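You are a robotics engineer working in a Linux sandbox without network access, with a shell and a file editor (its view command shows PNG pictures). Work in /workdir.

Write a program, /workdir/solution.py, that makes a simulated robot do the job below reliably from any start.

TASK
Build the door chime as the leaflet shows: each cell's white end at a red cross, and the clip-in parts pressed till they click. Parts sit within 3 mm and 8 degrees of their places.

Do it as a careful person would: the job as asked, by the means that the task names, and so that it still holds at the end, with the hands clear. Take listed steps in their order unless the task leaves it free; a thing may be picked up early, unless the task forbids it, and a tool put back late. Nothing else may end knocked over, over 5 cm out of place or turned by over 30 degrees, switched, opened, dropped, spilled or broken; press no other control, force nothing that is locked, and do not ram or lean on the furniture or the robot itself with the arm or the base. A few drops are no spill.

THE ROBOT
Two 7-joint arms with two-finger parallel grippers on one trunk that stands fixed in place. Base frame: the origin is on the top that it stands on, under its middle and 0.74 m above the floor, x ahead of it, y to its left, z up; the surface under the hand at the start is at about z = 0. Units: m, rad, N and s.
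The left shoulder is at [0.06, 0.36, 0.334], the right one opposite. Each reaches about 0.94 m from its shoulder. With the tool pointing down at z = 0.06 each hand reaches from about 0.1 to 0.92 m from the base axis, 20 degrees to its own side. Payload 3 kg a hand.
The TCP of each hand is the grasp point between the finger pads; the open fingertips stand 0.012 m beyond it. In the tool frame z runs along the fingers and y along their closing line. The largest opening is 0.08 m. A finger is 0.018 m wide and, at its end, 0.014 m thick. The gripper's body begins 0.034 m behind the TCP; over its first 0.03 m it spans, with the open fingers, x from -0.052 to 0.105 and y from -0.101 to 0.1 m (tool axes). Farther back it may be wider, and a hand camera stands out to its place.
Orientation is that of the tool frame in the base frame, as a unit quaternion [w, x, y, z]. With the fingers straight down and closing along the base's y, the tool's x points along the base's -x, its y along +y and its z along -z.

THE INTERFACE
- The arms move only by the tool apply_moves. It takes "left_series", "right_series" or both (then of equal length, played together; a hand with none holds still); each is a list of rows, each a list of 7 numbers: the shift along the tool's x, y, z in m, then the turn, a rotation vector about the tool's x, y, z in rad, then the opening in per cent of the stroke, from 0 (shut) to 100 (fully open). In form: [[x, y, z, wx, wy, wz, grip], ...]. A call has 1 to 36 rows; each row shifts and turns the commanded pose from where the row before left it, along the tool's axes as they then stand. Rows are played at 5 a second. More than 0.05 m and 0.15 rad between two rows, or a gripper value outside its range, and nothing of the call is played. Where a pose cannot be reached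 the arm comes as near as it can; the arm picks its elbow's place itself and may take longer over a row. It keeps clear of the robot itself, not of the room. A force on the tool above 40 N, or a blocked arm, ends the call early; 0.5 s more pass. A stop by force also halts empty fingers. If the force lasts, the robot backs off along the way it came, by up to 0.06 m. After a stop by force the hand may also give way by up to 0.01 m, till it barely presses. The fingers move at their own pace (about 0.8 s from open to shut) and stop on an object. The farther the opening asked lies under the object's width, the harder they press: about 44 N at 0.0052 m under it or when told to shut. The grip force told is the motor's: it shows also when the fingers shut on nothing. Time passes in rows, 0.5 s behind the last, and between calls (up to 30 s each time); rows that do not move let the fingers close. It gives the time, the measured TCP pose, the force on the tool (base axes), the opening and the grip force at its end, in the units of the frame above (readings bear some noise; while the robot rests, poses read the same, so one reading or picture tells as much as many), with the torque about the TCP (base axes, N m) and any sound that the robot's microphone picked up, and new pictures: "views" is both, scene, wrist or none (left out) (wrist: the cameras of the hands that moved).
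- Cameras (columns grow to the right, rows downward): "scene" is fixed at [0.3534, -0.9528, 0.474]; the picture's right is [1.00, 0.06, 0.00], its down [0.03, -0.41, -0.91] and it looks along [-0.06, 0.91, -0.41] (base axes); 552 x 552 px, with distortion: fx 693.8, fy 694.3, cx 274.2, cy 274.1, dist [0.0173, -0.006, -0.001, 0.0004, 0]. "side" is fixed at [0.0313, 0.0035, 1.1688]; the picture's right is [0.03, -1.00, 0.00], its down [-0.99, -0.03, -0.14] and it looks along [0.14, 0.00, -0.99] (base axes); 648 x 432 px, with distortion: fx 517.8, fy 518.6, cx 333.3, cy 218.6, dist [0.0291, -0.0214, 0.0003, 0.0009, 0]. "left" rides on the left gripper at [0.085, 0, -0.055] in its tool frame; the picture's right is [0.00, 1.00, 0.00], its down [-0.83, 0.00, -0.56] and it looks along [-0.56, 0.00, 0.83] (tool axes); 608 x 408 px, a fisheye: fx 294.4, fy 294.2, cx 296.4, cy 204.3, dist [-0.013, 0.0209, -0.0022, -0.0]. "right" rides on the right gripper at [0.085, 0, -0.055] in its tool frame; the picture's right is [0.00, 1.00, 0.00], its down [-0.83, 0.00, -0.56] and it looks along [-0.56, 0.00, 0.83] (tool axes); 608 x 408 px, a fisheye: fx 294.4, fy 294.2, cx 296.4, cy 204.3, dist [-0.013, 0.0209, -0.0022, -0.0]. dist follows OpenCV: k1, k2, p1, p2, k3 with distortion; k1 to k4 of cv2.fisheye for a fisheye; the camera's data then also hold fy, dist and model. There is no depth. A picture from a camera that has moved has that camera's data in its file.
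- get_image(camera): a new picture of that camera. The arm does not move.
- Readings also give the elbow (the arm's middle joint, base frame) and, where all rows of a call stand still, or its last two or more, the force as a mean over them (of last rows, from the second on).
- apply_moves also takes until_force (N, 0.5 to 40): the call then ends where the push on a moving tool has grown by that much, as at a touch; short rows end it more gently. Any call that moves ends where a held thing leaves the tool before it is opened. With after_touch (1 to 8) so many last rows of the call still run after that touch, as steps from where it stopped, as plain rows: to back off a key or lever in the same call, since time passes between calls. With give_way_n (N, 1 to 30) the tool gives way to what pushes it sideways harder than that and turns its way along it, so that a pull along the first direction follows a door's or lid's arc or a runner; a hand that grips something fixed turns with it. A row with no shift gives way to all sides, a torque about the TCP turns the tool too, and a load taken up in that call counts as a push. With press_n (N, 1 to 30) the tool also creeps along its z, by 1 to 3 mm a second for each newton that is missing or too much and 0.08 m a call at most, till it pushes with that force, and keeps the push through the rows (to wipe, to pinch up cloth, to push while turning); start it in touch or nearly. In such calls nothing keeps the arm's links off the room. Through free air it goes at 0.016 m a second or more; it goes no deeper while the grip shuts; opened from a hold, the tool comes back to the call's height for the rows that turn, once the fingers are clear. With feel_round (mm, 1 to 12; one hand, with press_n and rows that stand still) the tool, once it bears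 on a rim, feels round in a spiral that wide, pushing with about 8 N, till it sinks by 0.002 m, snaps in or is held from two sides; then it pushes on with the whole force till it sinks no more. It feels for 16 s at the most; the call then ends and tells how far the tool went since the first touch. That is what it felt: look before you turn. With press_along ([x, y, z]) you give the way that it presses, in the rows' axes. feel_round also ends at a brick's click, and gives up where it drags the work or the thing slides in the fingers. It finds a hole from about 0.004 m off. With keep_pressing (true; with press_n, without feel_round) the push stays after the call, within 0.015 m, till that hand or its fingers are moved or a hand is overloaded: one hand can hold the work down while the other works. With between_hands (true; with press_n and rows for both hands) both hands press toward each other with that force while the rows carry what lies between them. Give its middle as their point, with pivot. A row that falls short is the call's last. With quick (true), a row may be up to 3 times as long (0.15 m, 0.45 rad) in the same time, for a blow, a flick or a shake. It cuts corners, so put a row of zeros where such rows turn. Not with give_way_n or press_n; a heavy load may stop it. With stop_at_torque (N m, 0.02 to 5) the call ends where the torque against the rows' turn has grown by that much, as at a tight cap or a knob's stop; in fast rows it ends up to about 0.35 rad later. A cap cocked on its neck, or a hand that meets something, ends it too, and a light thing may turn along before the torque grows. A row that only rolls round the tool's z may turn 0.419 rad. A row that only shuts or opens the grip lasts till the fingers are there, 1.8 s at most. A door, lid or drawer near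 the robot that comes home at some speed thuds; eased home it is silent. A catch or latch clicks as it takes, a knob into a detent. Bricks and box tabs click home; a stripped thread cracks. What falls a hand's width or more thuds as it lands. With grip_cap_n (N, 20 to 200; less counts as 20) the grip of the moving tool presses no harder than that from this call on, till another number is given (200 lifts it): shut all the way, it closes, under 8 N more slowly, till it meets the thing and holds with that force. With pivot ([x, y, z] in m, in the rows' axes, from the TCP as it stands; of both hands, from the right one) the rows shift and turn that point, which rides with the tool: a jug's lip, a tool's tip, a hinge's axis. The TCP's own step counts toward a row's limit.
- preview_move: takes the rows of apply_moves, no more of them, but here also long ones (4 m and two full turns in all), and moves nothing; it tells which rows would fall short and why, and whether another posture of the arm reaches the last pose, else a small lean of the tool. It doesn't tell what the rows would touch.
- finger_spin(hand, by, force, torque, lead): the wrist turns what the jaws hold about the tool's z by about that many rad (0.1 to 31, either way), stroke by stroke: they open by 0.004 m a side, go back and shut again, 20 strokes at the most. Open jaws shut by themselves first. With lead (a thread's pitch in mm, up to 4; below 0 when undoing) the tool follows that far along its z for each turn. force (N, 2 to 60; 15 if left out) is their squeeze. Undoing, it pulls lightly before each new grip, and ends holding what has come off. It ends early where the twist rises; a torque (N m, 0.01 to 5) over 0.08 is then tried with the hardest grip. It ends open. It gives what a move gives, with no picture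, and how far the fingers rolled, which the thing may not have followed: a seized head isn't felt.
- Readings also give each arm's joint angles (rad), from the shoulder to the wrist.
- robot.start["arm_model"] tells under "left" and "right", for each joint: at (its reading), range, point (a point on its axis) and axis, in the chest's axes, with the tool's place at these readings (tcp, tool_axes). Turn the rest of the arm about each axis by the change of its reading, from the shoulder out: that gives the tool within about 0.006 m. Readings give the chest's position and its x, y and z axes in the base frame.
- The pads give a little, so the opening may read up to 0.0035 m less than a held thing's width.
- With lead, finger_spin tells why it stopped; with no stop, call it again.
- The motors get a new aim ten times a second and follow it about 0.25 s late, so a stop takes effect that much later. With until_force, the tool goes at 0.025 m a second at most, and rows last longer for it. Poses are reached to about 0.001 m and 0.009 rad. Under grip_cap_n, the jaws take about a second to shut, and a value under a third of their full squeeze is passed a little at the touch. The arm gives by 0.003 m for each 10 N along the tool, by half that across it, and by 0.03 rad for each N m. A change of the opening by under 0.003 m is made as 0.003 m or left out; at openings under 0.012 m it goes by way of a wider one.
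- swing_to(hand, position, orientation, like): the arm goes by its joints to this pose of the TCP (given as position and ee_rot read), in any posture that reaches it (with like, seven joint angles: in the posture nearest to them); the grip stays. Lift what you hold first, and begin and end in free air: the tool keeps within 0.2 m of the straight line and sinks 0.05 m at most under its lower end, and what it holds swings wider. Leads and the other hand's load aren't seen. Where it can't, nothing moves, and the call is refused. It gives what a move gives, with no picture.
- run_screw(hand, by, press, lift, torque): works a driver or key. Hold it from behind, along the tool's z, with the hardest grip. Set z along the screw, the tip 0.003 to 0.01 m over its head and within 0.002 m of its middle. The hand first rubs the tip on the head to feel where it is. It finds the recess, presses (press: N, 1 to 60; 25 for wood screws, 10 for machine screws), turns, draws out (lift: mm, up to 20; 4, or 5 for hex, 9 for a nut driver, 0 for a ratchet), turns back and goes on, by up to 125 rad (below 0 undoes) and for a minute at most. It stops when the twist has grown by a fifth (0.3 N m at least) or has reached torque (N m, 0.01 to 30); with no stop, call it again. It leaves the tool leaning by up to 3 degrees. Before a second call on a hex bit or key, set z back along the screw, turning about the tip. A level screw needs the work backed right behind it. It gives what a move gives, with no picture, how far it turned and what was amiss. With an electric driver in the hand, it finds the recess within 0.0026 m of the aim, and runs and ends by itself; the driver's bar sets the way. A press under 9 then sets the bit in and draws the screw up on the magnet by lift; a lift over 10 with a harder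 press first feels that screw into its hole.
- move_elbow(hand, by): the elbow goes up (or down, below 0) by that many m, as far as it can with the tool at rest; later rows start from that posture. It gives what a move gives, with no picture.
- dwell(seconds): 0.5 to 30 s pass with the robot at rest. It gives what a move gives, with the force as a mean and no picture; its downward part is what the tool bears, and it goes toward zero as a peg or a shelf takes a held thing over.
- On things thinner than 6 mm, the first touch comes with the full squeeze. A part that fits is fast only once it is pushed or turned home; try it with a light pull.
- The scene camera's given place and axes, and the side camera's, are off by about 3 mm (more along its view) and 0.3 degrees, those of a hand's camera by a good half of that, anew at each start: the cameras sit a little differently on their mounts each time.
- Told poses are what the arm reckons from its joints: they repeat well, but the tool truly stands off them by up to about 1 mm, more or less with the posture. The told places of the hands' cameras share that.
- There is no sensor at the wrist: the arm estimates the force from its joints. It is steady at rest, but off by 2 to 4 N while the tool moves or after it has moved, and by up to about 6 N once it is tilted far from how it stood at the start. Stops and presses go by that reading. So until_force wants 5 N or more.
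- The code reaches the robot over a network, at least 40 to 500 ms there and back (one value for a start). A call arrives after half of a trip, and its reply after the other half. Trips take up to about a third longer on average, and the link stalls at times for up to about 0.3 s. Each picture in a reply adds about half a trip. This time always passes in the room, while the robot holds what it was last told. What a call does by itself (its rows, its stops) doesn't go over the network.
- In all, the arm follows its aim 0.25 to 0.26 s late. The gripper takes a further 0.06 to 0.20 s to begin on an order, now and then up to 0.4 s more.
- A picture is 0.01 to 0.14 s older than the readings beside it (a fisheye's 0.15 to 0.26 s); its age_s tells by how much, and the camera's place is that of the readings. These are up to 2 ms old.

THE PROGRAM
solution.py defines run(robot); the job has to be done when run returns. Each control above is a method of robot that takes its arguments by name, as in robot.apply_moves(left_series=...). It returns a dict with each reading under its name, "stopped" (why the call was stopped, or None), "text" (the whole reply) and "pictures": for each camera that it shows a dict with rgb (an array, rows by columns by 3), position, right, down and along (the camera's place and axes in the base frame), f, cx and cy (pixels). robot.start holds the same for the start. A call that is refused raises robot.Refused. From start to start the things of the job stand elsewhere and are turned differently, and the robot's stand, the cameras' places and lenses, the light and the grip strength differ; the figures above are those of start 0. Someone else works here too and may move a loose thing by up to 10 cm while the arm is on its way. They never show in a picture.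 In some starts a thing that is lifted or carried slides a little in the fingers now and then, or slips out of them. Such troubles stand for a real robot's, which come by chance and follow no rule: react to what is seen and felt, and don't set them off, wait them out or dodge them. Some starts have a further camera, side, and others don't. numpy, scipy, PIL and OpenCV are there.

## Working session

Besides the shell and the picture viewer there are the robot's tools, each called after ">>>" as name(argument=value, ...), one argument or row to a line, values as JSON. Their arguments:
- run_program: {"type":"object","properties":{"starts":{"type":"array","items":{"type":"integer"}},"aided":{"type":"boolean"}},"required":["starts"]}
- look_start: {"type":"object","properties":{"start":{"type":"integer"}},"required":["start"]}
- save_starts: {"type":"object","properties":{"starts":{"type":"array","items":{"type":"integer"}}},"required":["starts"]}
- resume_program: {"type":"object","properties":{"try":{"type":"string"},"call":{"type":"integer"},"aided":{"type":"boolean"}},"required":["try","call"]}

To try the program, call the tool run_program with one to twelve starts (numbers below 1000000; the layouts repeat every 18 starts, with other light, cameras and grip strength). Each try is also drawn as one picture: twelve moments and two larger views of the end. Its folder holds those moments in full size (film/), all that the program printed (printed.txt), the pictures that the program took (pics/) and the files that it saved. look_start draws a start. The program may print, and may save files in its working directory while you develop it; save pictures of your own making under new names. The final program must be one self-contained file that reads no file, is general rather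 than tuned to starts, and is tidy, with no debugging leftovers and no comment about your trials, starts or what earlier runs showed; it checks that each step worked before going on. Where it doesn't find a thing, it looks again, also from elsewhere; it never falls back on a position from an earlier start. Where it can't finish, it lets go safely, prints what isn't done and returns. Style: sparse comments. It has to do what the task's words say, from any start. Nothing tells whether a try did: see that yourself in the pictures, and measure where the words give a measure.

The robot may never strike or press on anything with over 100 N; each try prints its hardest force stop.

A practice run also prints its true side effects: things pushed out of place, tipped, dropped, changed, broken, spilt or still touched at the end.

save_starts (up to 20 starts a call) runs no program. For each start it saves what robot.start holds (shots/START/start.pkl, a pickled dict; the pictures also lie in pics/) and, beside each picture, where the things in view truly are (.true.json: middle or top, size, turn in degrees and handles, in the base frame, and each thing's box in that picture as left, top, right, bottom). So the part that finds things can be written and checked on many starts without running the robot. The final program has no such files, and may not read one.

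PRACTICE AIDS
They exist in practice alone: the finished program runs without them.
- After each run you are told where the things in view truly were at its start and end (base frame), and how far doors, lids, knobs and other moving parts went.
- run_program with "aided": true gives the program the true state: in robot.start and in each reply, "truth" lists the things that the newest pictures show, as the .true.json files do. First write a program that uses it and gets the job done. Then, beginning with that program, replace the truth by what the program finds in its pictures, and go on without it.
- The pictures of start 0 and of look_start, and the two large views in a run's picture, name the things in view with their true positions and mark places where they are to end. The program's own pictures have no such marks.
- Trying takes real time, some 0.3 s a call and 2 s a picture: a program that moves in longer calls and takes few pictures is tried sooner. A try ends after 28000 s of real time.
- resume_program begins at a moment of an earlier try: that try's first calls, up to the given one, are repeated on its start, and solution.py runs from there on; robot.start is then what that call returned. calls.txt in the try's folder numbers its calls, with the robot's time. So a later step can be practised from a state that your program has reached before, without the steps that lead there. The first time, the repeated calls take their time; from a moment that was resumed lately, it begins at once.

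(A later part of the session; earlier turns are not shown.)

>>> run_program(
  starts=[150,151,152,153,154,155,156,157,158,159,160,161],
)

```text
start 150: the program ran to its end; ended at 1164 s after 503 calls; force stops 1, the hardest at 43 N; side effects: none; picture: runs/031_start150/film.png
truly, at the start (base frame, m): long tone bar middle [0.4, 0.305, 0.019], turned -90.0 degrees; short tone bar middle [0.45, 0.305, 0.019], turned -90.0 degrees; chime cell middle [0.422, -0.197, 0.017], turned 180.0 degrees; chime cell middle [0.422, -0.283, 0.017], turned 180.0 degrees; bar mount middle [0.431, 0.165, 0.008], turned -176.0 degrees; bar mount middle [0.428, 0.079, 0.008], turned 131.0 degrees; bar mount middle [0.32, 0.238, 0.008], turned 15.0 degrees; bar mount middle [0.482, 0.118, 0.008], turned 71.0 degrees; long resonator middle [0.229, 0.361, 0.01], turned 113.0 degrees; short resonator middle [0.342, 0.304, 0.01], turned -105.0 degrees; striker coil middle [0.217, -0.202, 0.012], turned -121.0 degrees; striker coil middle [0.277, -0.361, 0.012], turned -3.0 degrees; terminal block middle [0.473, -0.084, 0.007], turned 57.0 degrees; cell strap middle [0.498, -0.211, 0.006], turned 176.0 degrees; door chime leaflet middle [0.624, 0.009, 0.133], turned -89.0 degrees; chime back plate middle [0.295, 0.02, 0.022], turned -90.0 degrees
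truly, at the end (base frame, m): long tone bar middle [0.244, 0.023, 0.031], turned 89.0 degrees; short tone bar middle [0.344, 0.021, 0.031], turned 89.0 degrees; chime cell middle [0.315, -0.062, 0.02], turned 179.0 degrees; chime cell middle [0.272, -0.06, 0.02], turned -1.0 degrees; bar mount middle [0.244, -0.033, 0.019], turned -90.0 degrees; bar mount middle [0.245, 0.078, 0.019], turned 89.0 degrees; bar mount middle [0.345, 0.068, 0.019], turned -91.0 degrees; bar mount middle [0.344, -0.026, 0.019], turned -90.0 degrees; long resonator middle [0.218, 0.023, 0.024], turned -90.0 degrees; short resonator middle [0.371, 0.021, 0.024], turned -91.0 degrees; striker coil middle [0.295, 0.101, 0.024], turned -91.0 degrees; striker coil middle [0.295, 0.049, 0.024], turned -91.0 degrees; terminal block middle [0.294, 0.003, 0.018], turned -91.0 degrees; cell strap middle [0.293, -0.061, 0.04], turned -91.0 degrees
the left arm stopped: stopped in row 12 (left hand): the held thing left the tool; the commanded pose is now the measured one; trying again
the right arm stopped: stopped (right hand): the held thing left the tool; the commanded pose is now the measured one; trying again
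The door chime is built.

start 151: the program ran to its end; ended at 1081 s after 394 calls; force stops 0; side effects: none; picture: runs/031_start151/film.png
truly, at the start (base frame, m): long tone bar middle [0.45, 0.205, 0.019], turned -90.0 degrees; short tone bar middle [0.5, 0.205, 0.019], turned -90.0 degrees; chime cell middle [0.472, -0.297, 0.017], turned 180.0 degrees; chime cell middle [0.472, -0.383, 0.017], turned 180.0 degrees; bar mount middle [0.364, 0.266, 0.008], turned -38.0 degrees; bar mount middle [0.304, 0.239, 0.008], turned 92.0 degrees; bar mount middle [0.318, 0.297, 0.008], turned -99.0 degrees; bar mount middle [0.399, 0.31, 0.008], turned -33.0 degrees; long resonator middle [0.172, 0.204, 0.01], turned -34.0 degrees; short resonator middle [0.36, 0.136, 0.01], turned -154.0 degrees; striker coil middle [0.525, -0.208, 0.012], turned -21.0 degrees; striker coil middle [0.425, -0.536, 0.012], turned -91.0 degrees; terminal block middle [0.209, -0.158, 0.007], turned 33.0 degrees; cell strap middle [0.365, -0.32, 0.006], turned 111.0 degrees; door chime leaflet middle [0.679, -0.119, 0.133], turned -90.0 degrees; chime back plate middle [0.345, -0.08, 0.022], turned -90.0 degrees
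truly, at the end (base frame, m): long tone bar middle [0.291, -0.08, 0.031], turned 90.0 degrees; short tone bar middle [0.391, -0.079, 0.031], turned 90.0 degrees; chime cell middle [0.362, -0.163, 0.02], turned -179.0 degrees; chime cell middle [0.321, -0.164, 0.02], turned 1.0 degrees; bar mount middle [0.291, -0.025, 0.019], turned 90.0 degrees; bar mount middle [0.391, -0.127, 0.019], turned -90.0 degrees; bar mount middle [0.391, -0.033, 0.019], turned -90.0 degrees; bar mount middle [0.291, -0.136, 0.019], turned -90.0 degrees; long resonator middle [0.265, -0.08, 0.024], turned -90.0 degrees; short resonator middle [0.418, -0.08, 0.024], turned -90.0 degrees; striker coil middle [0.341, -0.053, 0.024], turned -90.0 degrees; striker coil middle [0.341, -0.001, 0.024], turned -90.0 degrees; terminal block middle [0.341, -0.099, 0.018], turned -90.0 degrees; cell strap middle [0.341, -0.163, 0.04], turned -90.0 degrees
the bar mount is not where it was; trying again
The door chime is built.

start 152: the program ran to its end; ended at 1401 s after 595 calls; force stops 0; side effects: none; picture: runs/031_start152/film.png
truly, at the start (base frame, m): long tone bar middle [0.4, 0.155, 0.019], turned -90.0 degrees; short tone bar middle [0.45, 0.155, 0.019], turned -90.0 degrees; chime cell middle [0.422, -0.347, 0.017], turned 180.0 degrees; chime cell middle [0.422, -0.433, 0.017], turned 180.0 degrees; bar mount middle [0.436, -0.101, 0.008], turned 14.0 degrees; bar mount middle [0.484, -0.018, 0.008], turned -65.0 degrees; bar mount middle [0.559, 0.165, 0.008], turned -21.0 degrees; bar mount middle [0.249, 0.185, 0.008], turned -163.0 degrees; long resonator middle [0.216, 0.087, 0.01], turned -64.0 degrees; short resonator middle [0.302, 0.093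, 0.01], turned -103.0 degrees; striker coil middle [0.48, -0.418, 0.012], turned 7.0 degrees; striker coil middle [0.132, -0.469, 0.012], turned -81.0 degrees; terminal block middle [0.307, -0.352, 0.007], turned 150.0 degrees; cell strap middle [0.231, -0.457, 0.006], turned -80.0 degrees; door chime leaflet middle [0.631, -0.141, 0.133], turned -95.0 degrees; chime back plate middle [0.295, -0.13, 0.022], turned -90.0 degrees
truly, at the end (base frame, m): long tone bar middle [0.245, -0.127, 0.031], turned 89.0 degrees; short tone bar middle [0.345, -0.128, 0.031], turned 89.0 degrees; chime cell middle [0.272, -0.21, 0.02], turned -1.0 degrees; chime cell middle [0.315, -0.21, 0.02], turned 179.0 degrees; bar mount middle [0.244, -0.181, 0.019], turned -92.0 degrees; bar mount middle [0.247, -0.071, 0.019], turned 88.0 degrees; bar mount middle [0.346, -0.082, 0.019], turned -92.0 degrees; bar mount middle [0.344, -0.176, 0.019], turned 89.0 degrees; long resonator middle [0.219, -0.125, 0.024], turned -92.0 degrees; short resonator middle [0.372, -0.129, 0.024], turned -91.0 degrees; striker coil middle [0.297, -0.048, 0.024], turned -91.0 degrees; striker coil middle [0.296, -0.1, 0.024], turned -92.0 degrees; terminal block middle [0.295, -0.146, 0.018], turned -92.0 degrees; cell strap middle [0.293, -0.21, 0.04], turned 89.0 degrees
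the right arm stopped: stopped in row 6 (right hand): the held thing left the tool; the commanded pose is now the measured one; trying again
the bar mount has slid in the fingers; trying again
the short tone bar did not come along; trying again
The door chime is built.

start 153: the program ran to its end; ended at 1298 s after 493 calls; force stops 0; side effects: none; picture: runs/031_start153/film.png
truly, at the start (base frame, m): long tone bar middle [0.45, 0.255, 0.019], turned -90.0 degrees; short tone bar middle [0.5, 0.255, 0.019], turned -90.0 degrees; chime cell middle [0.472, -0.247, 0.017], turned 180.0 degrees; chime cell middle [0.472, -0.333, 0.017], turned 180.0 degrees; bar mount middle [0.58, 0.291, 0.008], turned 117.0 degrees; bar mount middle [0.405, 0.172, 0.008], turned 109.0 degrees; bar mount middle [0.504, 0.079, 0.008], turned -30.0 degrees; bar mount middle [0.21, 0.051, 0.008], turned -26.0 degrees; long resonator middle [0.219, 0.296, 0.01], turned -88.0 degrees; short resonator middle [0.328, 0.271, 0.01], turned 175.0 degrees; striker coil middle [0.318, -0.365, 0.012], turned -87.0 degrees; striker coil middle [0.31, -0.498, 0.012], turned 103.0 degrees; terminal block middle [0.499, -0.097, 0.007], turned -61.0 degrees; cell strap middle [0.399, -0.23, 0.006], turned -122.0 degrees; door chime leaflet middle [0.669, -0.059, 0.133], turned -81.0 degrees; chime back plate middle [0.345, -0.03, 0.022], turned -90.0 degrees
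truly, at the end (base frame, m): long tone bar middle [0.294, -0.031, 0.031], turned 90.0 degrees; short tone bar middle [0.394, -0.03, 0.031], turned 90.0 degrees; chime cell middle [0.366, -0.114, 0.02], turned 180.0 degrees; chime cell middle [0.323, -0.113, 0.02], turned 0.0 degrees; bar mount middle [0.394, 0.016, 0.019], turned 90.0 degrees; bar mount middle [0.393, -0.078, 0.019], turned -90.0 degrees; bar mount middle [0.294, 0.025, 0.019], turned 90.0 degrees; bar mount middle [0.293, -0.086, 0.019], turned -91.0 degrees; long resonator middle [0.267, -0.03, 0.024], turned -91.0 degrees; short resonator middle [0.42, -0.031, 0.024], turned -90.0 degrees; striker coil middle [0.344, -0.004, 0.024], turned -90.0 degrees; striker coil middle [0.344, 0.048, 0.024], turned -90.0 degrees; terminal block middle [0.344, -0.05, 0.018], turned 90.0 degrees; cell strap middle [0.343, -0.114, 0.04], turned 90.0 degrees
the terminal block has slid in the fingers; trying again
the right arm stopped: stopped in row 17 (right hand): the held thing left the tool; the commanded pose is now the measured one; trying again
the bar mount is not where it was; trying again
the fingers did not get the bar mount; trying again
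the left arm stopped: stopped in row 13 (left hand): the held thing left the tool; the commanded pose is now the measured one; trying again
The door chime is built.

start 154: the program ran to its end; ended at 1720 s after 648 calls; force stops 1, the hardest at 40 N; side effects: none; picture: runs/031_start154/film.png
truly, at the start (base frame, m): long tone bar middle [0.35, 0.255, 0.019], turned -90.0 degrees; short tone bar middle [0.4, 0.255, 0.019], turned -90.0 degrees; chime cell middle [0.372, -0.247, 0.017], turned 180.0 degrees; chime cell middle [0.372, -0.333, 0.017], turned 180.0 degrees; bar mount middle [0.266, 0.147, 0.008], turned 18.0 degrees; bar mount middle [0.38, 0.388, 0.008], turned 6.0 degrees; bar mount middle [0.093, 0.065, 0.008], turned 126.0 degrees; bar mount middle [0.128, 0.194, 0.008], turned -15.0 degrees; long resonator middle [0.525, 0.304, 0.01], turned -121.0 degrees; short resonator middle [0.22, 0.286, 0.01], turned -61.0 degrees; striker coil middle [0.237, -0.412, 0.012], turned -175.0 degrees; striker coil middle [0.446, -0.4, 0.012], turned -4.0 degrees; terminal block middle [0.335, -0.408, 0.007], turned 4.0 degrees; cell strap middle [0.421, -0.158, 0.006], turned -94.0 degrees; door chime leaflet middle [0.583, -0.107, 0.133], turned -85.0 degrees; tape measure middle [0.62, -0.61, 0.033], turned -75.0 degrees
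truly, at the end (base frame, m): long tone bar middle [0.196, -0.032, 0.031], turned 90.0 degrees; short tone bar middle [0.297, -0.032, 0.031], turned 90.0 degrees; chime cell middle [0.267, -0.115, 0.02], turned -180.0 degrees; chime cell middle [0.225, -0.114, 0.02], turned 180.0 degrees; bar mount middle [0.197, 0.024, 0.019], turned 90.0 degrees; bar mount middle [0.196, -0.087, 0.019], turned -90.0 degrees; bar mount middle [0.296, -0.079, 0.019], turned -90.0 degrees; bar mount middle [0.297, 0.015, 0.019], turned -90.0 degrees; long resonator middle [0.17, -0.031, 0.024], turned -90.0 degrees; short resonator middle [0.323, -0.032, 0.024], turned -90.0 degrees; striker coil middle [0.247, -0.005, 0.024], turned -90.0 degrees; striker coil middle [0.247, 0.047, 0.024], turned 90.0 degrees; terminal block middle [0.246, -0.051, 0.018], turned -90.0 degrees; cell strap middle [0.246, -0.115, 0.04], turned 90.0 degrees
the right arm stopped: stopped in row 4 (right hand): the held thing left the tool; the commanded pose is now the measured one; trying again
the right arm stopped: stopped in row 7 (right hand): the held thing left the tool; the commanded pose is now the measured one; trying again
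the cell has slid in the fingers; trying again
the cell has slid in the fingers; trying again
the long resonator did not come along; trying again
the long resonator did not come along; trying again
the long resonator is not where it was; trying again
the bar mount is not where it was; trying again
the right arm stopped: stopped in row 8 (right hand): the held thing left the tool; the commanded pose is now the measured one; trying again
the bar mount has slid in the fingers; trying again
The door chime is built.

start 155: the program ran to its end; ended at 1384 s after 526 calls; force stops 1, the hardest at 40 N; side effects: none; picture: runs/031_start155/film.png
truly, at the start (base frame, m): long tone bar middle [0.45, 0.155, 0.019], turned -90.0 degrees; short tone bar middle [0.5, 0.155, 0.019], turned -90.0 degrees; chime cell middle [0.472, -0.347, 0.017], turned 180.0 degrees; chime cell middle [0.472, -0.433, 0.017], turned 180.0 degrees; bar mount middle [0.301, 0.191, 0.008], turned -90.0 degrees; bar mount middle [0.253, 0.061, 0.008], turned -20.0 degrees; bar mount middle [0.318, 0.274, 0.008], turned -122.0 degrees; bar mount middle [0.415, 0.356, 0.008], turned 132.0 degrees; long resonator middle [0.382, 0.198, 0.01], turned 102.0 degrees; short resonator middle [0.583, 0.198, 0.01], turned -123.0 degrees; striker coil middle [0.511, -0.188, 0.012], turned 5.0 degrees; striker coil middle [0.218, -0.423, 0.012], turned -74.0 degrees; terminal block middle [0.531, -0.29, 0.007], turned -148.0 degrees; cell strap middle [0.217, -0.528, 0.006], turned -47.0 degrees; door chime leaflet middle [0.684, -0.089, 0.133], turned -91.0 degrees; chime back plate middle [0.345, -0.13, 0.022], turned -90.0 degrees
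truly, at the end (base frame, m): long tone bar middle [0.294, -0.132, 0.031], turned 89.0 degrees; short tone bar middle [0.394, -0.132, 0.031], turned 89.0 degrees; chime cell middle [0.321, -0.214, 0.02], turned 179.0 degrees; chime cell middle [0.363, -0.215, 0.02], turned 179.0 degrees; bar mount middle [0.295, -0.076, 0.019], turned 89.0 degrees; bar mount middle [0.293, -0.186, 0.019], turned -91.0 degrees; bar mount middle [0.393, -0.179, 0.019], turned -91.0 degrees; bar mount middle [0.395, -0.086, 0.019], turned -91.0 degrees; long resonator middle [0.267, -0.13, 0.024], turned -91.0 degrees; short resonator middle [0.42, -0.133, 0.024], turned -91.0 degrees; striker coil middle [0.345, -0.053, 0.024], turned -90.0 degrees; striker coil middle [0.344, -0.105, 0.024], turned -91.0 degrees; terminal block middle [0.344, -0.151, 0.018], turned -91.0 degrees; cell strap middle [0.342, -0.215, 0.04], turned 89.0 degrees
the right arm stopped: stopped in row 7 (right hand): the held thing left the tool; the commanded pose is now the measured one; trying again
the right arm stopped: stopped in row 26 (right hand): the held thing left the tool; the commanded pose is now the measured one; trying again
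the cell has slid in the fingers; trying again
the cell has slid in the fingers; trying again
the right arm stopped: stopped in row 15 (right hand): the held thing left the tool; the commanded pose is now the measured one; trying again
the right arm stopped: stopped in row 19 (right hand): the held thing left the tool; the commanded pose is now the measured one; trying again
the fingers met something on their way to the bar mount; trying again
the bar mount is not where it was; trying again
The door chime is built.

start 156: the program ran to its end; ended at 1425 s after 494 calls; force stops 1, the hardest at 40 N; side effects: none; picture: runs/031_start156/film.png
truly, at the start (base frame, m): long tone bar middle [0.45, 0.205, 0.019], turned -90.0 degrees; short tone bar middle [0.5, 0.205, 0.019], turned -90.0 degrees; chime cell middle [0.472, -0.297, 0.017], turned 180.0 degrees; chime cell middle [0.472, -0.383, 0.017], turned 180.0 degrees; bar mount middle [0.335, 0.25, 0.008], turned 165.0 degrees; bar mount middle [0.251, 0.289, 0.008], turned -4.0 degrees; bar mount middle [0.546, 0.114, 0.008], turned -3.0 degrees; bar mount middle [0.4, 0.121, 0.008], turned -141.0 degrees; long resonator middle [0.514, 0.049, 0.01], turned -175.0 degrees; short resonator middle [0.271, 0.197, 0.01], turned -93.0 degrees; striker coil middle [0.59, -0.341, 0.012], turned -84.0 degrees; striker coil middle [0.389, -0.397, 0.012], turned 156.0 degrees; terminal block middle [0.517, -0.208, 0.007], turned -168.0 degrees; cell strap middle [0.549, -0.431, 0.006], turned 88.0 degrees; door chime leaflet middle [0.687, -0.077, 0.133], turned -94.0 degrees; chime back plate middle [0.345, -0.08, 0.022], turned -90.0 degrees
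truly, at the end (base frame, m): long tone bar middle [0.295, -0.083, 0.031], turned 90.0 degrees; short tone bar middle [0.395, -0.083, 0.031], turned 89.0 degrees; chime cell middle [0.365, -0.166, 0.02], turned 180.0 degrees; chime cell middle [0.322, -0.165, 0.02], turned 0.0 degrees; bar mount middle [0.395, -0.13, 0.019], turned -91.0 degrees; bar mount middle [0.395, -0.036, 0.019], turned -91.0 degrees; bar mount middle [0.295, -0.027, 0.019], turned -90.0 degrees; bar mount middle [0.294, -0.137, 0.019], turned -91.0 degrees; long resonator middle [0.268, -0.082, 0.024], turned -91.0 degrees; short resonator middle [0.421, -0.083, 0.024], turned -90.0 degrees; striker coil middle [0.345, -0.055, 0.024], turned -90.0 degrees; striker coil middle [0.346, -0.003, 0.024], turned -90.0 degrees; terminal block middle [0.345, -0.101, 0.018], turned -91.0 degrees; cell strap middle [0.344, -0.165, 0.04], turned -90.0 degrees
the right arm stopped: stopped in row 10 (right hand): the held thing left the tool; the commanded pose is now the measured one; trying again
the cell has slid in the fingers; trying again
the bar mount has slid in the fingers; trying again
the right arm stopped: stopped in row 18 (right hand): the held thing left the tool; the commanded pose is now the measured one; trying again
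the bar mount has slid in the fingers; trying again
The door chime is built.

start 157: the program ran to its end; ended at 1066 s after 369 calls; force stops 1, the hardest at 42 N; side effects: none; picture: runs/031_start157/film.png
truly, at the start (base frame, m): long tone bar middle [0.45, 0.205, 0.019], turned -90.0 degrees; short tone bar middle [0.5, 0.205, 0.019], turned -90.0 degrees; chime cell middle [0.472, -0.297, 0.017], turned 180.0 degrees; chime cell middle [0.472, -0.383, 0.017], turned 180.0 degrees; bar mount middle [0.33, 0.239, 0.008], turned -97.0 degrees; bar mount middle [0.555, 0.266, 0.008], turned -16.0 degrees; bar mount middle [0.401, 0.317, 0.008], turned 155.0 degrees; bar mount middle [0.587, 0.152, 0.008], turned 143.0 degrees; long resonator middle [0.334, 0.109, 0.01], turned 26.0 degrees; short resonator middle [0.243, 0.269, 0.01], turned -60.0 degrees; striker coil middle [0.426, -0.567, 0.012], turned -154.0 degrees; striker coil middle [0.505, -0.109, 0.012], turned -138.0 degrees; terminal block middle [0.376, -0.412, 0.007], turned 175.0 degrees; cell strap middle [0.551, -0.395, 0.006], turned 113.0 degrees; door chime leaflet middle [0.664, -0.105, 0.133], turned -91.0 degrees
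truly, at the end (base frame, m): long tone bar middle [0.293, -0.079, 0.031], turned 89.0 degrees; short tone bar middle [0.393, -0.08, 0.031], turned 89.0 degrees; chime cell middle [0.361, -0.163, 0.02], turned 179.0 degrees; chime cell middle [0.32, -0.162, 0.02], turned 0.0 degrees; bar mount middle [0.392, -0.127, 0.019], turned -91.0 degrees; bar mount middle [0.292, -0.134, 0.019], turned -91.0 degrees; bar mount middle [0.294, -0.023, 0.019], turned 90.0 degrees; bar mount middle [0.394, -0.033, 0.019], turned 89.0 degrees; long resonator middle [0.266, -0.078, 0.024], turned -91.0 degrees; short resonator middle [0.419, -0.08, 0.024], turned -91.0 degrees; striker coil middle [0.344, 0.0, 0.024], turned -91.0 degrees; striker coil middle [0.343, -0.052, 0.024], turned -91.0 degrees; terminal block middle [0.343, -0.098, 0.018], turned -91.0 degrees; cell strap middle [0.342, -0.162, 0.04], turned -91.0 degrees
The door chime is built.

start 158: the program ran to its end; ended at 1033 s after 393 calls; force stops 1, the hardest at 40 N; side effects: none; picture: runs/031_start158/film.png
truly, at the start (base frame, m): long tone bar middle [0.45, 0.305, 0.019], turned -90.0 degrees; short tone bar middle [0.5, 0.305, 0.019], turned -90.0 degrees; chime cell middle [0.472, -0.197, 0.017], turned 180.0 degrees; chime cell middle [0.472, -0.283, 0.017], turned 180.0 degrees; bar mount middle [0.511, 0.099, 0.008], turned 35.0 degrees; bar mount middle [0.234, 0.18, 0.008], turned 8.0 degrees; bar mount middle [0.248, 0.317, 0.008], turned -178.0 degrees; bar mount middle [0.3, 0.326, 0.008], turned -134.0 degrees; long resonator middle [0.633, 0.331, 0.01], turned -48.0 degrees; short resonator middle [0.34, 0.246, 0.01], turned 71.0 degrees; striker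 coil middle [0.384, -0.31, 0.012], turned 108.0 degrees; striker coil middle [0.565, -0.321, 0.012], turned 26.0 degrees; terminal block middle [0.153, -0.091, 0.007], turned -148.0 degrees; cell strap middle [0.553, -0.007, 0.006], turned 167.0 degrees; door chime leaflet middle [0.698, 0.05, 0.133], turned -93.0 degrees; chime back plate middle [0.345, 0.02, 0.022], turned -90.0 degrees
truly, at the end (base frame, m): long tone bar middle [0.294, 0.018, 0.031], turned 89.0 degrees; short tone bar middle [0.394, 0.017, 0.031], turned 89.0 degrees; chime cell middle [0.322, -0.065, 0.02], turned 0.0 degrees; chime cell middle [0.363, -0.066, 0.02], turned 180.0 degrees; bar mount middle [0.294, 0.073, 0.019], turned 89.0 degrees; bar mount middle [0.293, -0.037, 0.019], turned -91.0 degrees; bar mount middle [0.393, -0.03, 0.019], turned -91.0 degrees; bar mount middle [0.394, 0.064, 0.019], turned -90.0 degrees; long resonator middle [0.267, 0.018, 0.024], turned -91.0 degrees; short resonator middle [0.42, 0.017, 0.024], turned -91.0 degrees; striker coil middle [0.344, 0.044, 0.024], turned -91.0 degrees; striker coil middle [0.344, 0.096, 0.024], turned -91.0 degrees; terminal block middle [0.343, -0.002, 0.018], turned -91.0 degrees; cell strap middle [0.343, -0.066, 0.04], turned -90.0 degrees
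the bar mount is not where it was; trying again
The door chime is built.

start 159: the program ran to its end; ended at 991 s after 393 calls; force stops 2, the hardest at 42 N; side effects: none; picture: runs/031_start159/film.png
truly, at the start (base frame, m): long tone bar middle [0.45, 0.305, 0.019], turned -90.0 degrees; short tone bar middle [0.5, 0.305, 0.019], turned -90.0 degrees; chime cell middle [0.472, -0.197, 0.017], turned 180.0 degrees; chime cell middle [0.472, -0.283, 0.017], turned 180.0 degrees; bar mount middle [0.532, 0.201, 0.008], turned -19.0 degrees; bar mount middle [0.362, 0.238, 0.008], turned 90.0 degrees; bar mount middle [0.664, 0.246, 0.008], turned 154.0 degrees; bar mount middle [0.398, 0.194, 0.008], turned 146.0 degrees; long resonator middle [0.271, 0.317, 0.01], turned 64.0 degrees; short resonator middle [0.366, 0.337, 0.01], turned 115.0 degrees; striker coil middle [0.62, -0.296, 0.012], turned 141.0 degrees; striker coil middle [0.518, -0.08, 0.012], turned 143.0 degrees; terminal block middle [0.396, -0.276, 0.007], turned -92.0 degrees; cell strap middle [0.382, -0.402, 0.006], turned -73.0 degrees; door chime leaflet middle [0.686, -0.023, 0.133], turned -92.0 degrees; chime back plate middle [0.345, 0.02, 0.022], turned -90.0 degrees
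truly, at the end (base frame, m): long tone bar middle [0.296, 0.017, 0.031], turned 90.0 degrees; short tone bar middle [0.396, 0.017, 0.031], turned 90.0 degrees; chime cell middle [0.324, -0.065, 0.02], turned 0.0 degrees; chime cell middle [0.366, -0.066, 0.02], turned 180.0 degrees; bar mount middle [0.296, 0.073, 0.019], turned 90.0 degrees; bar mount middle [0.396, -0.029, 0.019], turned -90.0 degrees; bar mount middle [0.396, 0.065, 0.019], turned -90.0 degrees; bar mount middle [0.296, -0.037, 0.019], turned -90.0 degrees; long resonator middle [0.269, 0.018, 0.024], turned -90.0 degrees; short resonator middle [0.422, 0.018, 0.024], turned -90.0 degrees; striker coil middle [0.346, 0.045, 0.024], turned -90.0 degrees; striker coil middle [0.346, 0.097, 0.024], turned -90.0 degrees; terminal block middle [0.346, -0.001, 0.018], turned -90.0 degrees; cell strap middle [0.346, -0.065, 0.04], turned 90.0 degrees
The door chime is built.

start 160: the program ran to its end; ended at 1292 s after 484 calls; force stops 2, the hardest at 43 N; side effects: none; picture: runs/031_start160/film.png
truly, at the start (base frame, m): long tone bar middle [0.4, 0.255, 0.019], turned -90.0 degrees; short tone bar middle [0.45, 0.255, 0.019], turned -90.0 degrees; chime cell middle [0.422, -0.247, 0.017], turned 180.0 degrees; chime cell middle [0.422, -0.333, 0.017], turned 180.0 degrees; bar mount middle [0.162, 0.202, 0.008], turned 41.0 degrees; bar mount middle [0.447, 0.07, 0.008], turned -76.0 degrees; bar mount middle [0.355, 0.358, 0.008], turned -14.0 degrees; bar mount middle [0.145, 0.251, 0.008], turned 71.0 degrees; long resonator middle [0.279, 0.289, 0.01], turned 115.0 degrees; short resonator middle [0.185, 0.144, 0.01], turned 10.0 degrees; striker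 coil middle [0.099, -0.159, 0.012], turned -38.0 degrees; striker coil middle [0.315, -0.408, 0.012], turned -157.0 degrees; terminal block middle [0.442, -0.153, 0.007], turned -114.0 degrees; cell strap middle [0.27, -0.254, 0.006], turned -61.0 degrees; door chime leaflet middle [0.643, -0.062, 0.133], turned -90.0 degrees; chime back plate middle [0.295, -0.03, 0.022], turned -90.0 degrees
truly, at the end (base frame, m): long tone bar middle [0.245, -0.032, 0.031], turned 90.0 degrees; short tone bar middle [0.345, -0.031, 0.031], turned 90.0 degrees; chime cell middle [0.316, -0.114, 0.02], turned -179.0 degrees; chime cell middle [0.274, -0.114, 0.02], turned 0.0 degrees; bar mount middle [0.246, -0.087, 0.019], turned -90.0 degrees; bar mount middle [0.245, 0.024, 0.019], turned -90.0 degrees; bar mount middle [0.346, -0.078, 0.019], turned -90.0 degrees; bar mount middle [0.345, 0.016, 0.019], turned 90.0 degrees; long resonator middle [0.219, -0.032, 0.024], turned -90.0 degrees; short resonator middle [0.372, -0.031, 0.024], turned -90.0 degrees; striker coil middle [0.295, -0.004, 0.024], turned -90.0 degrees; striker coil middle [0.295, 0.048, 0.024], turned -90.0 degrees; terminal block middle [0.296, -0.05, 0.018], turned -90.0 degrees; cell strap middle [0.296, -0.114, 0.04], turned 90.0 degrees
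the cell has slid in the fingers; trying again
the left arm stopped: stopped in row 12 (left hand): the held thing left the tool; the commanded pose is now the measured one; trying again
The door chime is built.

start 161: the program ran to its end; ended at 1215 s after 465 calls; force stops 1, the hardest at 44 N; side effects: none; picture: runs/031_start161/film.png
truly, at the start (base frame, m): long tone bar middle [0.45, 0.255, 0.019], turned -90.0 degrees; short tone bar middle [0.5, 0.255, 0.019], turned -90.0 degrees; chime cell middle [0.472, -0.247, 0.017], turned 180.0 degrees; chime cell middle [0.472, -0.333, 0.017], turned 180.0 degrees; bar mount middle [0.543, 0.303, 0.008], turned -70.0 degrees; bar mount middle [0.165, 0.006, 0.008], turned -46.0 degrees; bar mount middle [0.217, 0.203, 0.008], turned -25.0 degrees; bar mount middle [0.55, 0.124, 0.008], turned 58.0 degrees; long resonator middle [0.53, -0.003, 0.01], turned 31.0 degrees; short resonator middle [0.339, 0.165, 0.01], turned 18.0 degrees; striker coil middle [0.582, -0.379, 0.012], turned 37.0 degrees; striker coil middle [0.607, -0.263, 0.012], turned 73.0 degrees; terminal block middle [0.5, -0.151, 0.007], turned -70.0 degrees; cell strap middle [0.207, -0.296, 0.006], turned 26.0 degrees; door chime leaflet middle [0.701, -0.008, 0.133], turned -91.0 degrees; chime back plate middle [0.345, -0.03, 0.022], turned -90.0 degrees
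truly, at the end (base frame, m): long tone bar middle [0.297, -0.029, 0.031], turned 89.0 degrees; short tone bar middle [0.397, -0.03, 0.031], turned 89.0 degrees; chime cell middle [0.366, -0.113, 0.02], turned 179.0 degrees; chime cell middle [0.323, -0.112, 0.02], turned -1.0 degrees; bar mount middle [0.296, -0.083, 0.019], turned -91.0 degrees; bar mount middle [0.299, 0.027, 0.019], turned 88.0 degrees; bar mount middle [0.398, 0.017, 0.019], turned 89.0 degrees; bar mount middle [0.396, -0.077, 0.019], turned -91.0 degrees; long resonator middle [0.271, -0.027, 0.024], turned 89.0 degrees; short resonator middle [0.424, -0.031, 0.024], turned -91.0 degrees; striker coil middle [0.349, 0.05, 0.024], turned -91.0 degrees; striker coil middle [0.348, -0.002, 0.024], turned -91.0 degrees; terminal block middle [0.347, -0.048, 0.018], turned -91.0 degrees; cell strap middle [0.345, -0.112, 0.04], turned 89.0 degrees
the coil is not where it was; trying again
the left arm stopped: stopped in row 7 (left hand): the held thing left the tool; the commanded pose is now the measured one; trying again
the long resonator did not come along; trying again
the right arm stopped: stopped in row 3 (right hand): the held thing left the tool; the commanded pose is now the measured one; trying again
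the right arm stopped: stopped in row 7 (right hand): the held thing left the tool; the commanded pose is now the measured one; trying again
the right arm stopped: stopped in row 21 (right hand): the held thing left the tool; the commanded pose is now the measured one; trying again
the short tone bar did not come along; trying again
The door chime is built.
```

```bash
cd /workdir; md5sum solution.py; ls runs/031_start154 runs/031_start154/film; ls runs/031_start154/pics | tail -12; head -5 runs/031_start154/calls.txt | cut -c1-300; grep -c -i "click\|snap" runs/031_start154/calls.txt; cat fin.py; cat ck.py
```

```text
8434ede915b4cc4fe373a764c0c81aa5  solution.py
runs/031_start154:
calls.txt
film
film.png
pics
printed.txt
solution.py

runs/031_start154/film:
00_0s.png
01_42s.png
02_124s.png
03_173s.png
04_253s.png
05_417s.png
06_585s.png
07_899s.png
08_1052s.png
09_1229s.png
10_1523s.png
11_1720s.png
674_right.json
674_right.png
683_left.json
683_left.png
690_left.json
690_left.png
694_left.json
694_left.png
698_left.json
698_left.png
701_left.json
701_left.png
1 2.3 s apply_moves
2 4.1 s apply_moves
3 6.1 s swing_to
4 8.8 s swing_to
5 10.4 s apply_moves
0
"""fin.py RUN [n]: the last good wrist view of the finished chime of each try, turned to one orientation"""
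from dev import *
ims=[]
for d in sorted(glob.glob(f'runs/{sys.argv[1]}_start*'))[int(sys.argv[2]) if len(sys.argv)>2 else 0:][:6]:
    fs=sorted(glob.glob(d+'/v[0-9]*.pkl'))
    best=None
    for f in fs[::-1][:6]:
        v=loadv(f)
        if len(v.d['seated'])<13: break
        g=np.stack(np.meshgrid(np.linspace(-.125,.125,550),np.linspace(.1,-.1,440)),-1); P=apply(v.d['plate'],np.concatenate([g,np.full((440,550,1),.022)],-1).reshape(-1,3))
        px=v.project(P); s=v.covers(px).mean()-.001*len(ims)*0
        hid=(v.render(unit(P[::37]-v.pose[:3,3]),[])[1]==UNKNOWN).mean()
        if best is None or s-hid>best[0]: best=(s-hid,v,px,f)
    if best is None: continue
    _,v,px,f=best
    im=cv2.remap(v.image,px.reshape(440,550,2).astype(np.float32),None,cv2.INTER_CUBIC); im=(255*(np.clip(im,0,255)/255)**.7).astype(np.uint8)
    cv2.putText(im,f[5:],(5,20),0,.6,(0,255,255),2); ims.append(im)
save('v/a.png',grid(ims,3))
import glob,re,sys,collections
tot=collections.Counter(); miss=collections.defaultdict(list)
for d in sorted(glob.glob('runs/02[2-9]_start*')+glob.glob('runs/03*_start*')):
    try: L=open(d+'/log.txt').read().split('\n')
    except: continue
    cur=None; segs=[]
    for l in L:
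        m=re.search(r' move (.*?) (left|right) .* (True|False) (True|False)$',l)
        if m: cur=[m.group(1),m.group(3)=='True',[],l]; segs.append(cur)
        elif cur: cur[2].append(l)
    for name,seat,ls,l0 in segs:
        pushes=[l for l in ls if ' push ' in l]
        if not seat or not pushes or name=='cell' or 'bar' in name: continue
        tot[name]+=1
        if not any('heard: snap' in l or 'heard: click' in l for l in ls):
            miss[name].append((d[5:],[re.search(r'push (\d+) \[\S+ \S+ (\S+) mm',p).groups() for p in pushes]))
for n in tot:
    print(n,tot[n],len(miss[n]))
    for m in miss[n]: print('    ',m[0],' '.join('%s:%s'%p for p in m[1]))
```

View /workdir/runs/031_start154/film.png

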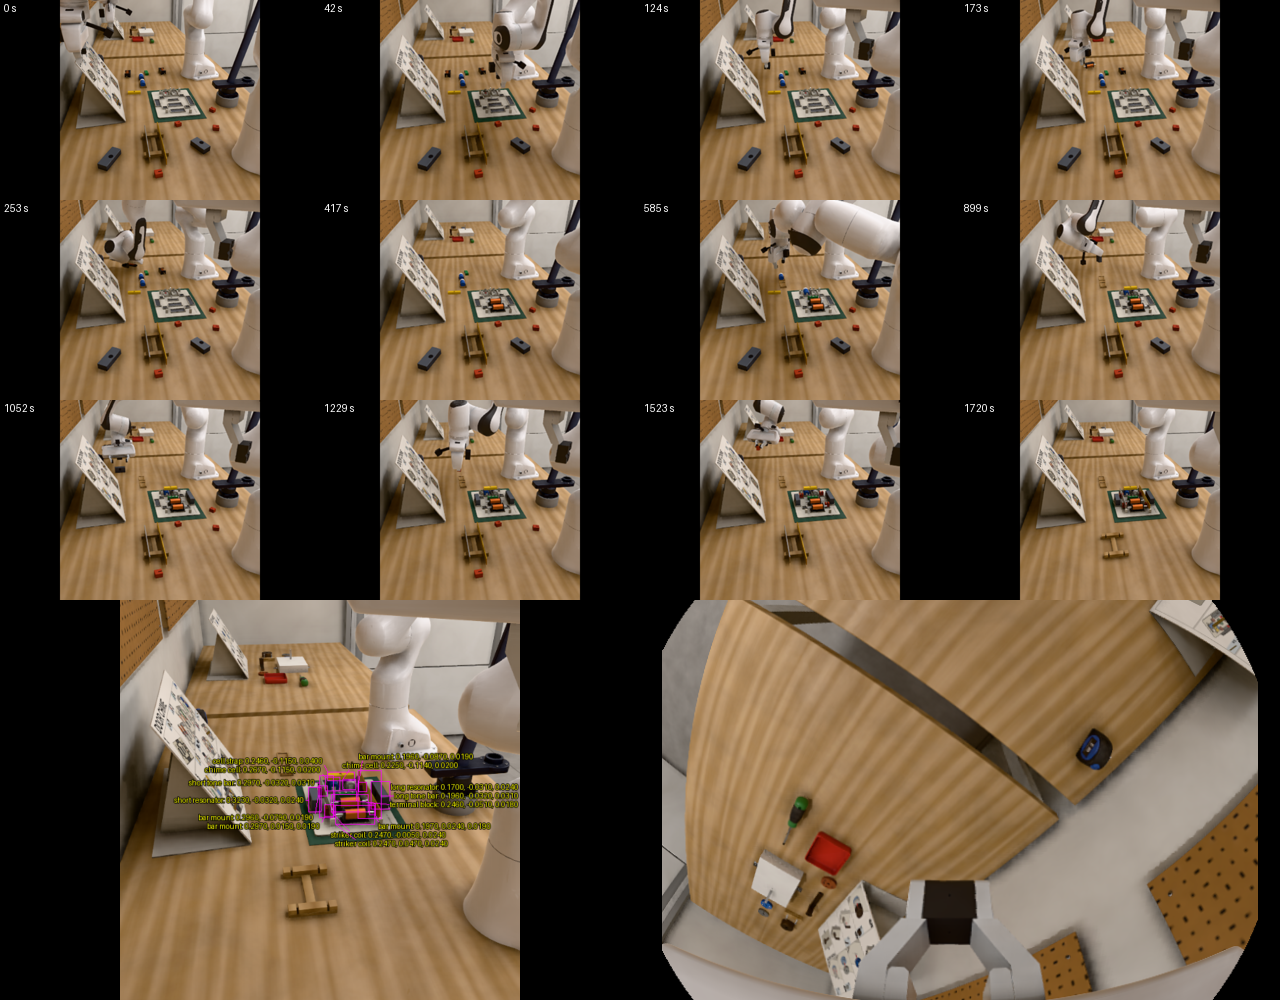

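```bash
cd /workdir; export OMP_NUM_THREADS=1; cat runs/031_start154/pics/701_left.json; echo; cmp solution.py runs/031_start154/solution.py && echo same; cat > /tmp/m.py <<'E'
import numpy as np
# per try: long bar, short bar, cells, mounts, long res, short res, coils, terminal, strap (x, y, z in mm)
E={150:"244 23 31,344 21 31,315 -62 20,272 -60 20,244 -33 19,245 78 19,345 68 19,344 -26 19,218 23 24,371 21 24,295 101 24,295 49 24,294 3 18,293 -61 40",
151:"291 -80 31,391 -79 31,362 -163 20,321 -164 20,291 -25 19,391 -127 19,391 -33 19,291 -136 19,265 -80 24,418 -80 24,341 -53 24,341 -1 24,341 -99 18,341 -163 40",
152:"245 -127 31,345 -128 31,272 -210 20,315 -210 20,244 -181 19,247 -71 19,346 -82 19,344 -176 19,219 -125 24,372 -129 24,297 -48 24,296 -100 24,295 -146 18,293 -210 40",
153:"294 -31 31,394 -30 31,366 -114 20,323 -113 20,394 16 19,393 -78 19,294 25 19,293 -86 19,267 -30 24,420 -31 24,344 -4 24,344 48 24,344 -50 18,343 -114 40",
154:"196 -32 31,297 -32 31,267 -115 20,225 -114 20,197 24 19,196 -87 19,296 -79 19,297 15 19,170 -31 24,323 -32 24,247 -5 24,247 47 24,246 -51 18,246 -115 40",
155:"294 -132 31,394 -132 31,321 -214 20,363 -215 20,295 -76 19,293 -186 19,393 -179 19,395 -86 19,267 -130 24,420 -133 24,345 -53 24,344 -105 24,344 -151 18,342 -215 40",
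156:"295 -83 31,395 -83 31,365 -166 20,322 -165 20,395 -130 19,395 -36 19,295 -27 19,294 -137 19,268 -82 24,421 -83 24,345 -55 24,346 -3 24,345 -101 18,344 -165 40",
157:"293 -79 31,393 -80 31,361 -163 20,320 -162 20,392 -127 19,292 -134 19,294 -23 19,394 -33 19,266 -78 24,419 -80 24,344 0 24,343 -52 24,343 -98 18,342 -162 40",
158:"294 18 31,394 17 31,322 -65 20,363 -66 20,294 73 19,293 -37 19,393 -30 19,394 64 19,267 18 24,420 17 24,344 44 24,344 96 24,343 -2 18,343 -66 40",
159:"296 17 31,396 17 31,324 -65 20,366 -66 20,296 73 19,396 -29 19,396 65 19,296 -37 19,269 18 24,422 18 24,346 45 24,346 97 24,346 -1 18,346 -65 40",
160:"245 -32 31,345 -31 31,316 -114 20,274 -114 20,246 -87 19,245 24 19,346 -78 19,345 16 19,219 -32 24,372 -31 24,295 -4 24,295 48 24,296 -50 18,296 -114 40",
161:"297 -29 31,397 -30 31,366 -113 20,323 -112 20,296 -83 19,299 27 19,398 17 19,396 -77 19,271 -27 24,424 -31 24,349 50 24,348 -2 24,347 -48 18,345 -112 40"}
S=[[(0,-50,31)],[(0,50,31)]]+2*[[(83,21,20),(83,-21,20)]]+4*[[(55.2,-50,19),(-55.2,-50,19),(46.9,50,19),(-46.9,50,19)]]+[[(0,-77,24)],[(0,77,24)]]+2*[[(-79,0,24),(-27,0,24)]]+[[(19,0,18)],[(83,0,40)]]
PL={}
for s,t in E.items():
    P=np.array([list(map(float,p.split())) for p in t.split(',')]); c=P[:2,:2].mean(0)
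    Q=np.array([min(o,key=lambda q:np.hypot(q[0]+(p[1]-c[1]),q[1]-(p[0]-c[0]))) for p,o in zip(P,S)])
    zp,zq=P[:,0]+1j*P[:,1],Q[:,0]+1j*Q[:,1]; r=np.sum((zp-zp.mean())*np.conj(zq-zq.mean())); r/=abs(r); o=zp.mean()-r*zq.mean()
    e=np.hypot(abs(zp-o-r*zq),P[:,2]-Q[:,2]); PL[s]=(o,np.angle(r))
    if __name__=='__main__': print(s,'distinct seats',len({tuple(q) for q in Q}),'worst %.1f mm'%e.max(),'plate yaw %.1f'%np.degrees(np.angle(r)))
E
python /tmp/m.py; cat > /tmp/f2.py <<'E'
import sys,json,glob,cv2,numpy as np
sys.path.insert(0,'/tmp'); from m import PL
def sheet(starts,out):
    ims=[]
    for s in starts:
        o,a=PL[s]; u,v=np.meshgrid(np.linspace(-125,125,550),np.linspace(100,-100,440)); z=(o+np.exp(1j*a)*(u+1j*v))/1e3
        P=np.stack([z.real,z.imag,np.full(u.shape,.024)],-1).reshape(-1,3); best=None
        for f in sorted(glob.glob(f'runs/031_start{s}/pics/*.json'),key=lambda f:int(f.split('/')[-1].split('_')[0]))[-3:]:
            j=json.load(open(f)); R=np.array([j['right'],j['down'],j['along']]); c=(P-j['position'])@R.T
            K=np.array([[j.get('fx',j.get('f')),0,j['cx']],[0,j['fy'],j['cy']],[0,0,1.]])
            px=cv2.fisheye.projectPoints(c[None],np.zeros(3),np.zeros(3),K,np.array(j['dist'][:4],float))[0].reshape(440,550,2).astype(np.float32)
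            score=((px[...,0]>0)&(px[...,0]<607)&(px[...,1]>0)&(px[...,1]<290))[:,250:].mean()
            if best is None or score>=best[0]-.03: best=(score,f,px)
        im=cv2.remap(cv2.imread(best[1][:-4]+'png'),best[2],None,cv2.INTER_CUBIC); im=(255*(im/255)**.75).astype(np.uint8)
        cv2.putText(im,f"{s} {best[1].split('/')[-1][:-5]}",(5,20),0,.6,(255,255,0),2); ims.append(im)
    cv2.imwrite(out,np.vstack([np.hstack(ims[:3]),np.hstack(ims[3:])]))
sheet(range(150,156),'v/a.png'); sheet(range(156,162),'v/b.png')
E
python /tmp/f2.py
```

```text
{"position": [0.2978, 0.0997, 0.1435], "right": [1.0, -0.0013, 0.0015], "down": [-0.0019, -0.8249, 0.5651], "along": [0.0005, -0.5651, -0.8249], "f": 294.4, "cx": 296.4, "cy": 204.3, "fy": 294.2, "dist": [-0.013, 0.0209, -0.0022, -0.0], "model": "fisheye", "age_s": 0.237}
same
150 distinct seats 14 worst 1.0 mm plate yaw -90.8
151 distinct seats 14 worst 1.1 mm plate yaw -89.8
152 distinct seats 14 worst 1.0 mm plate yaw -91.4
153 distinct seats 14 worst 1.4 mm plate yaw -90.1
154 distinct seats 14 worst 0.7 mm plate yaw -90.4
155 distinct seats 14 worst 1.1 mm plate yaw -91.0
156 distinct seats 14 worst 1.1 mm plate yaw -90.5
157 distinct seats 14 worst 1.4 mm plate yaw -91.0
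158 distinct seats 14 worst 0.8 mm plate yaw -90.5
159 distinct seats 14 worst 1.0 mm plate yaw -90.1
160 distinct seats 14 worst 0.8 mm plate yaw -89.7
161 distinct seats 14 worst 1.2 mm plate yaw -91.4
```

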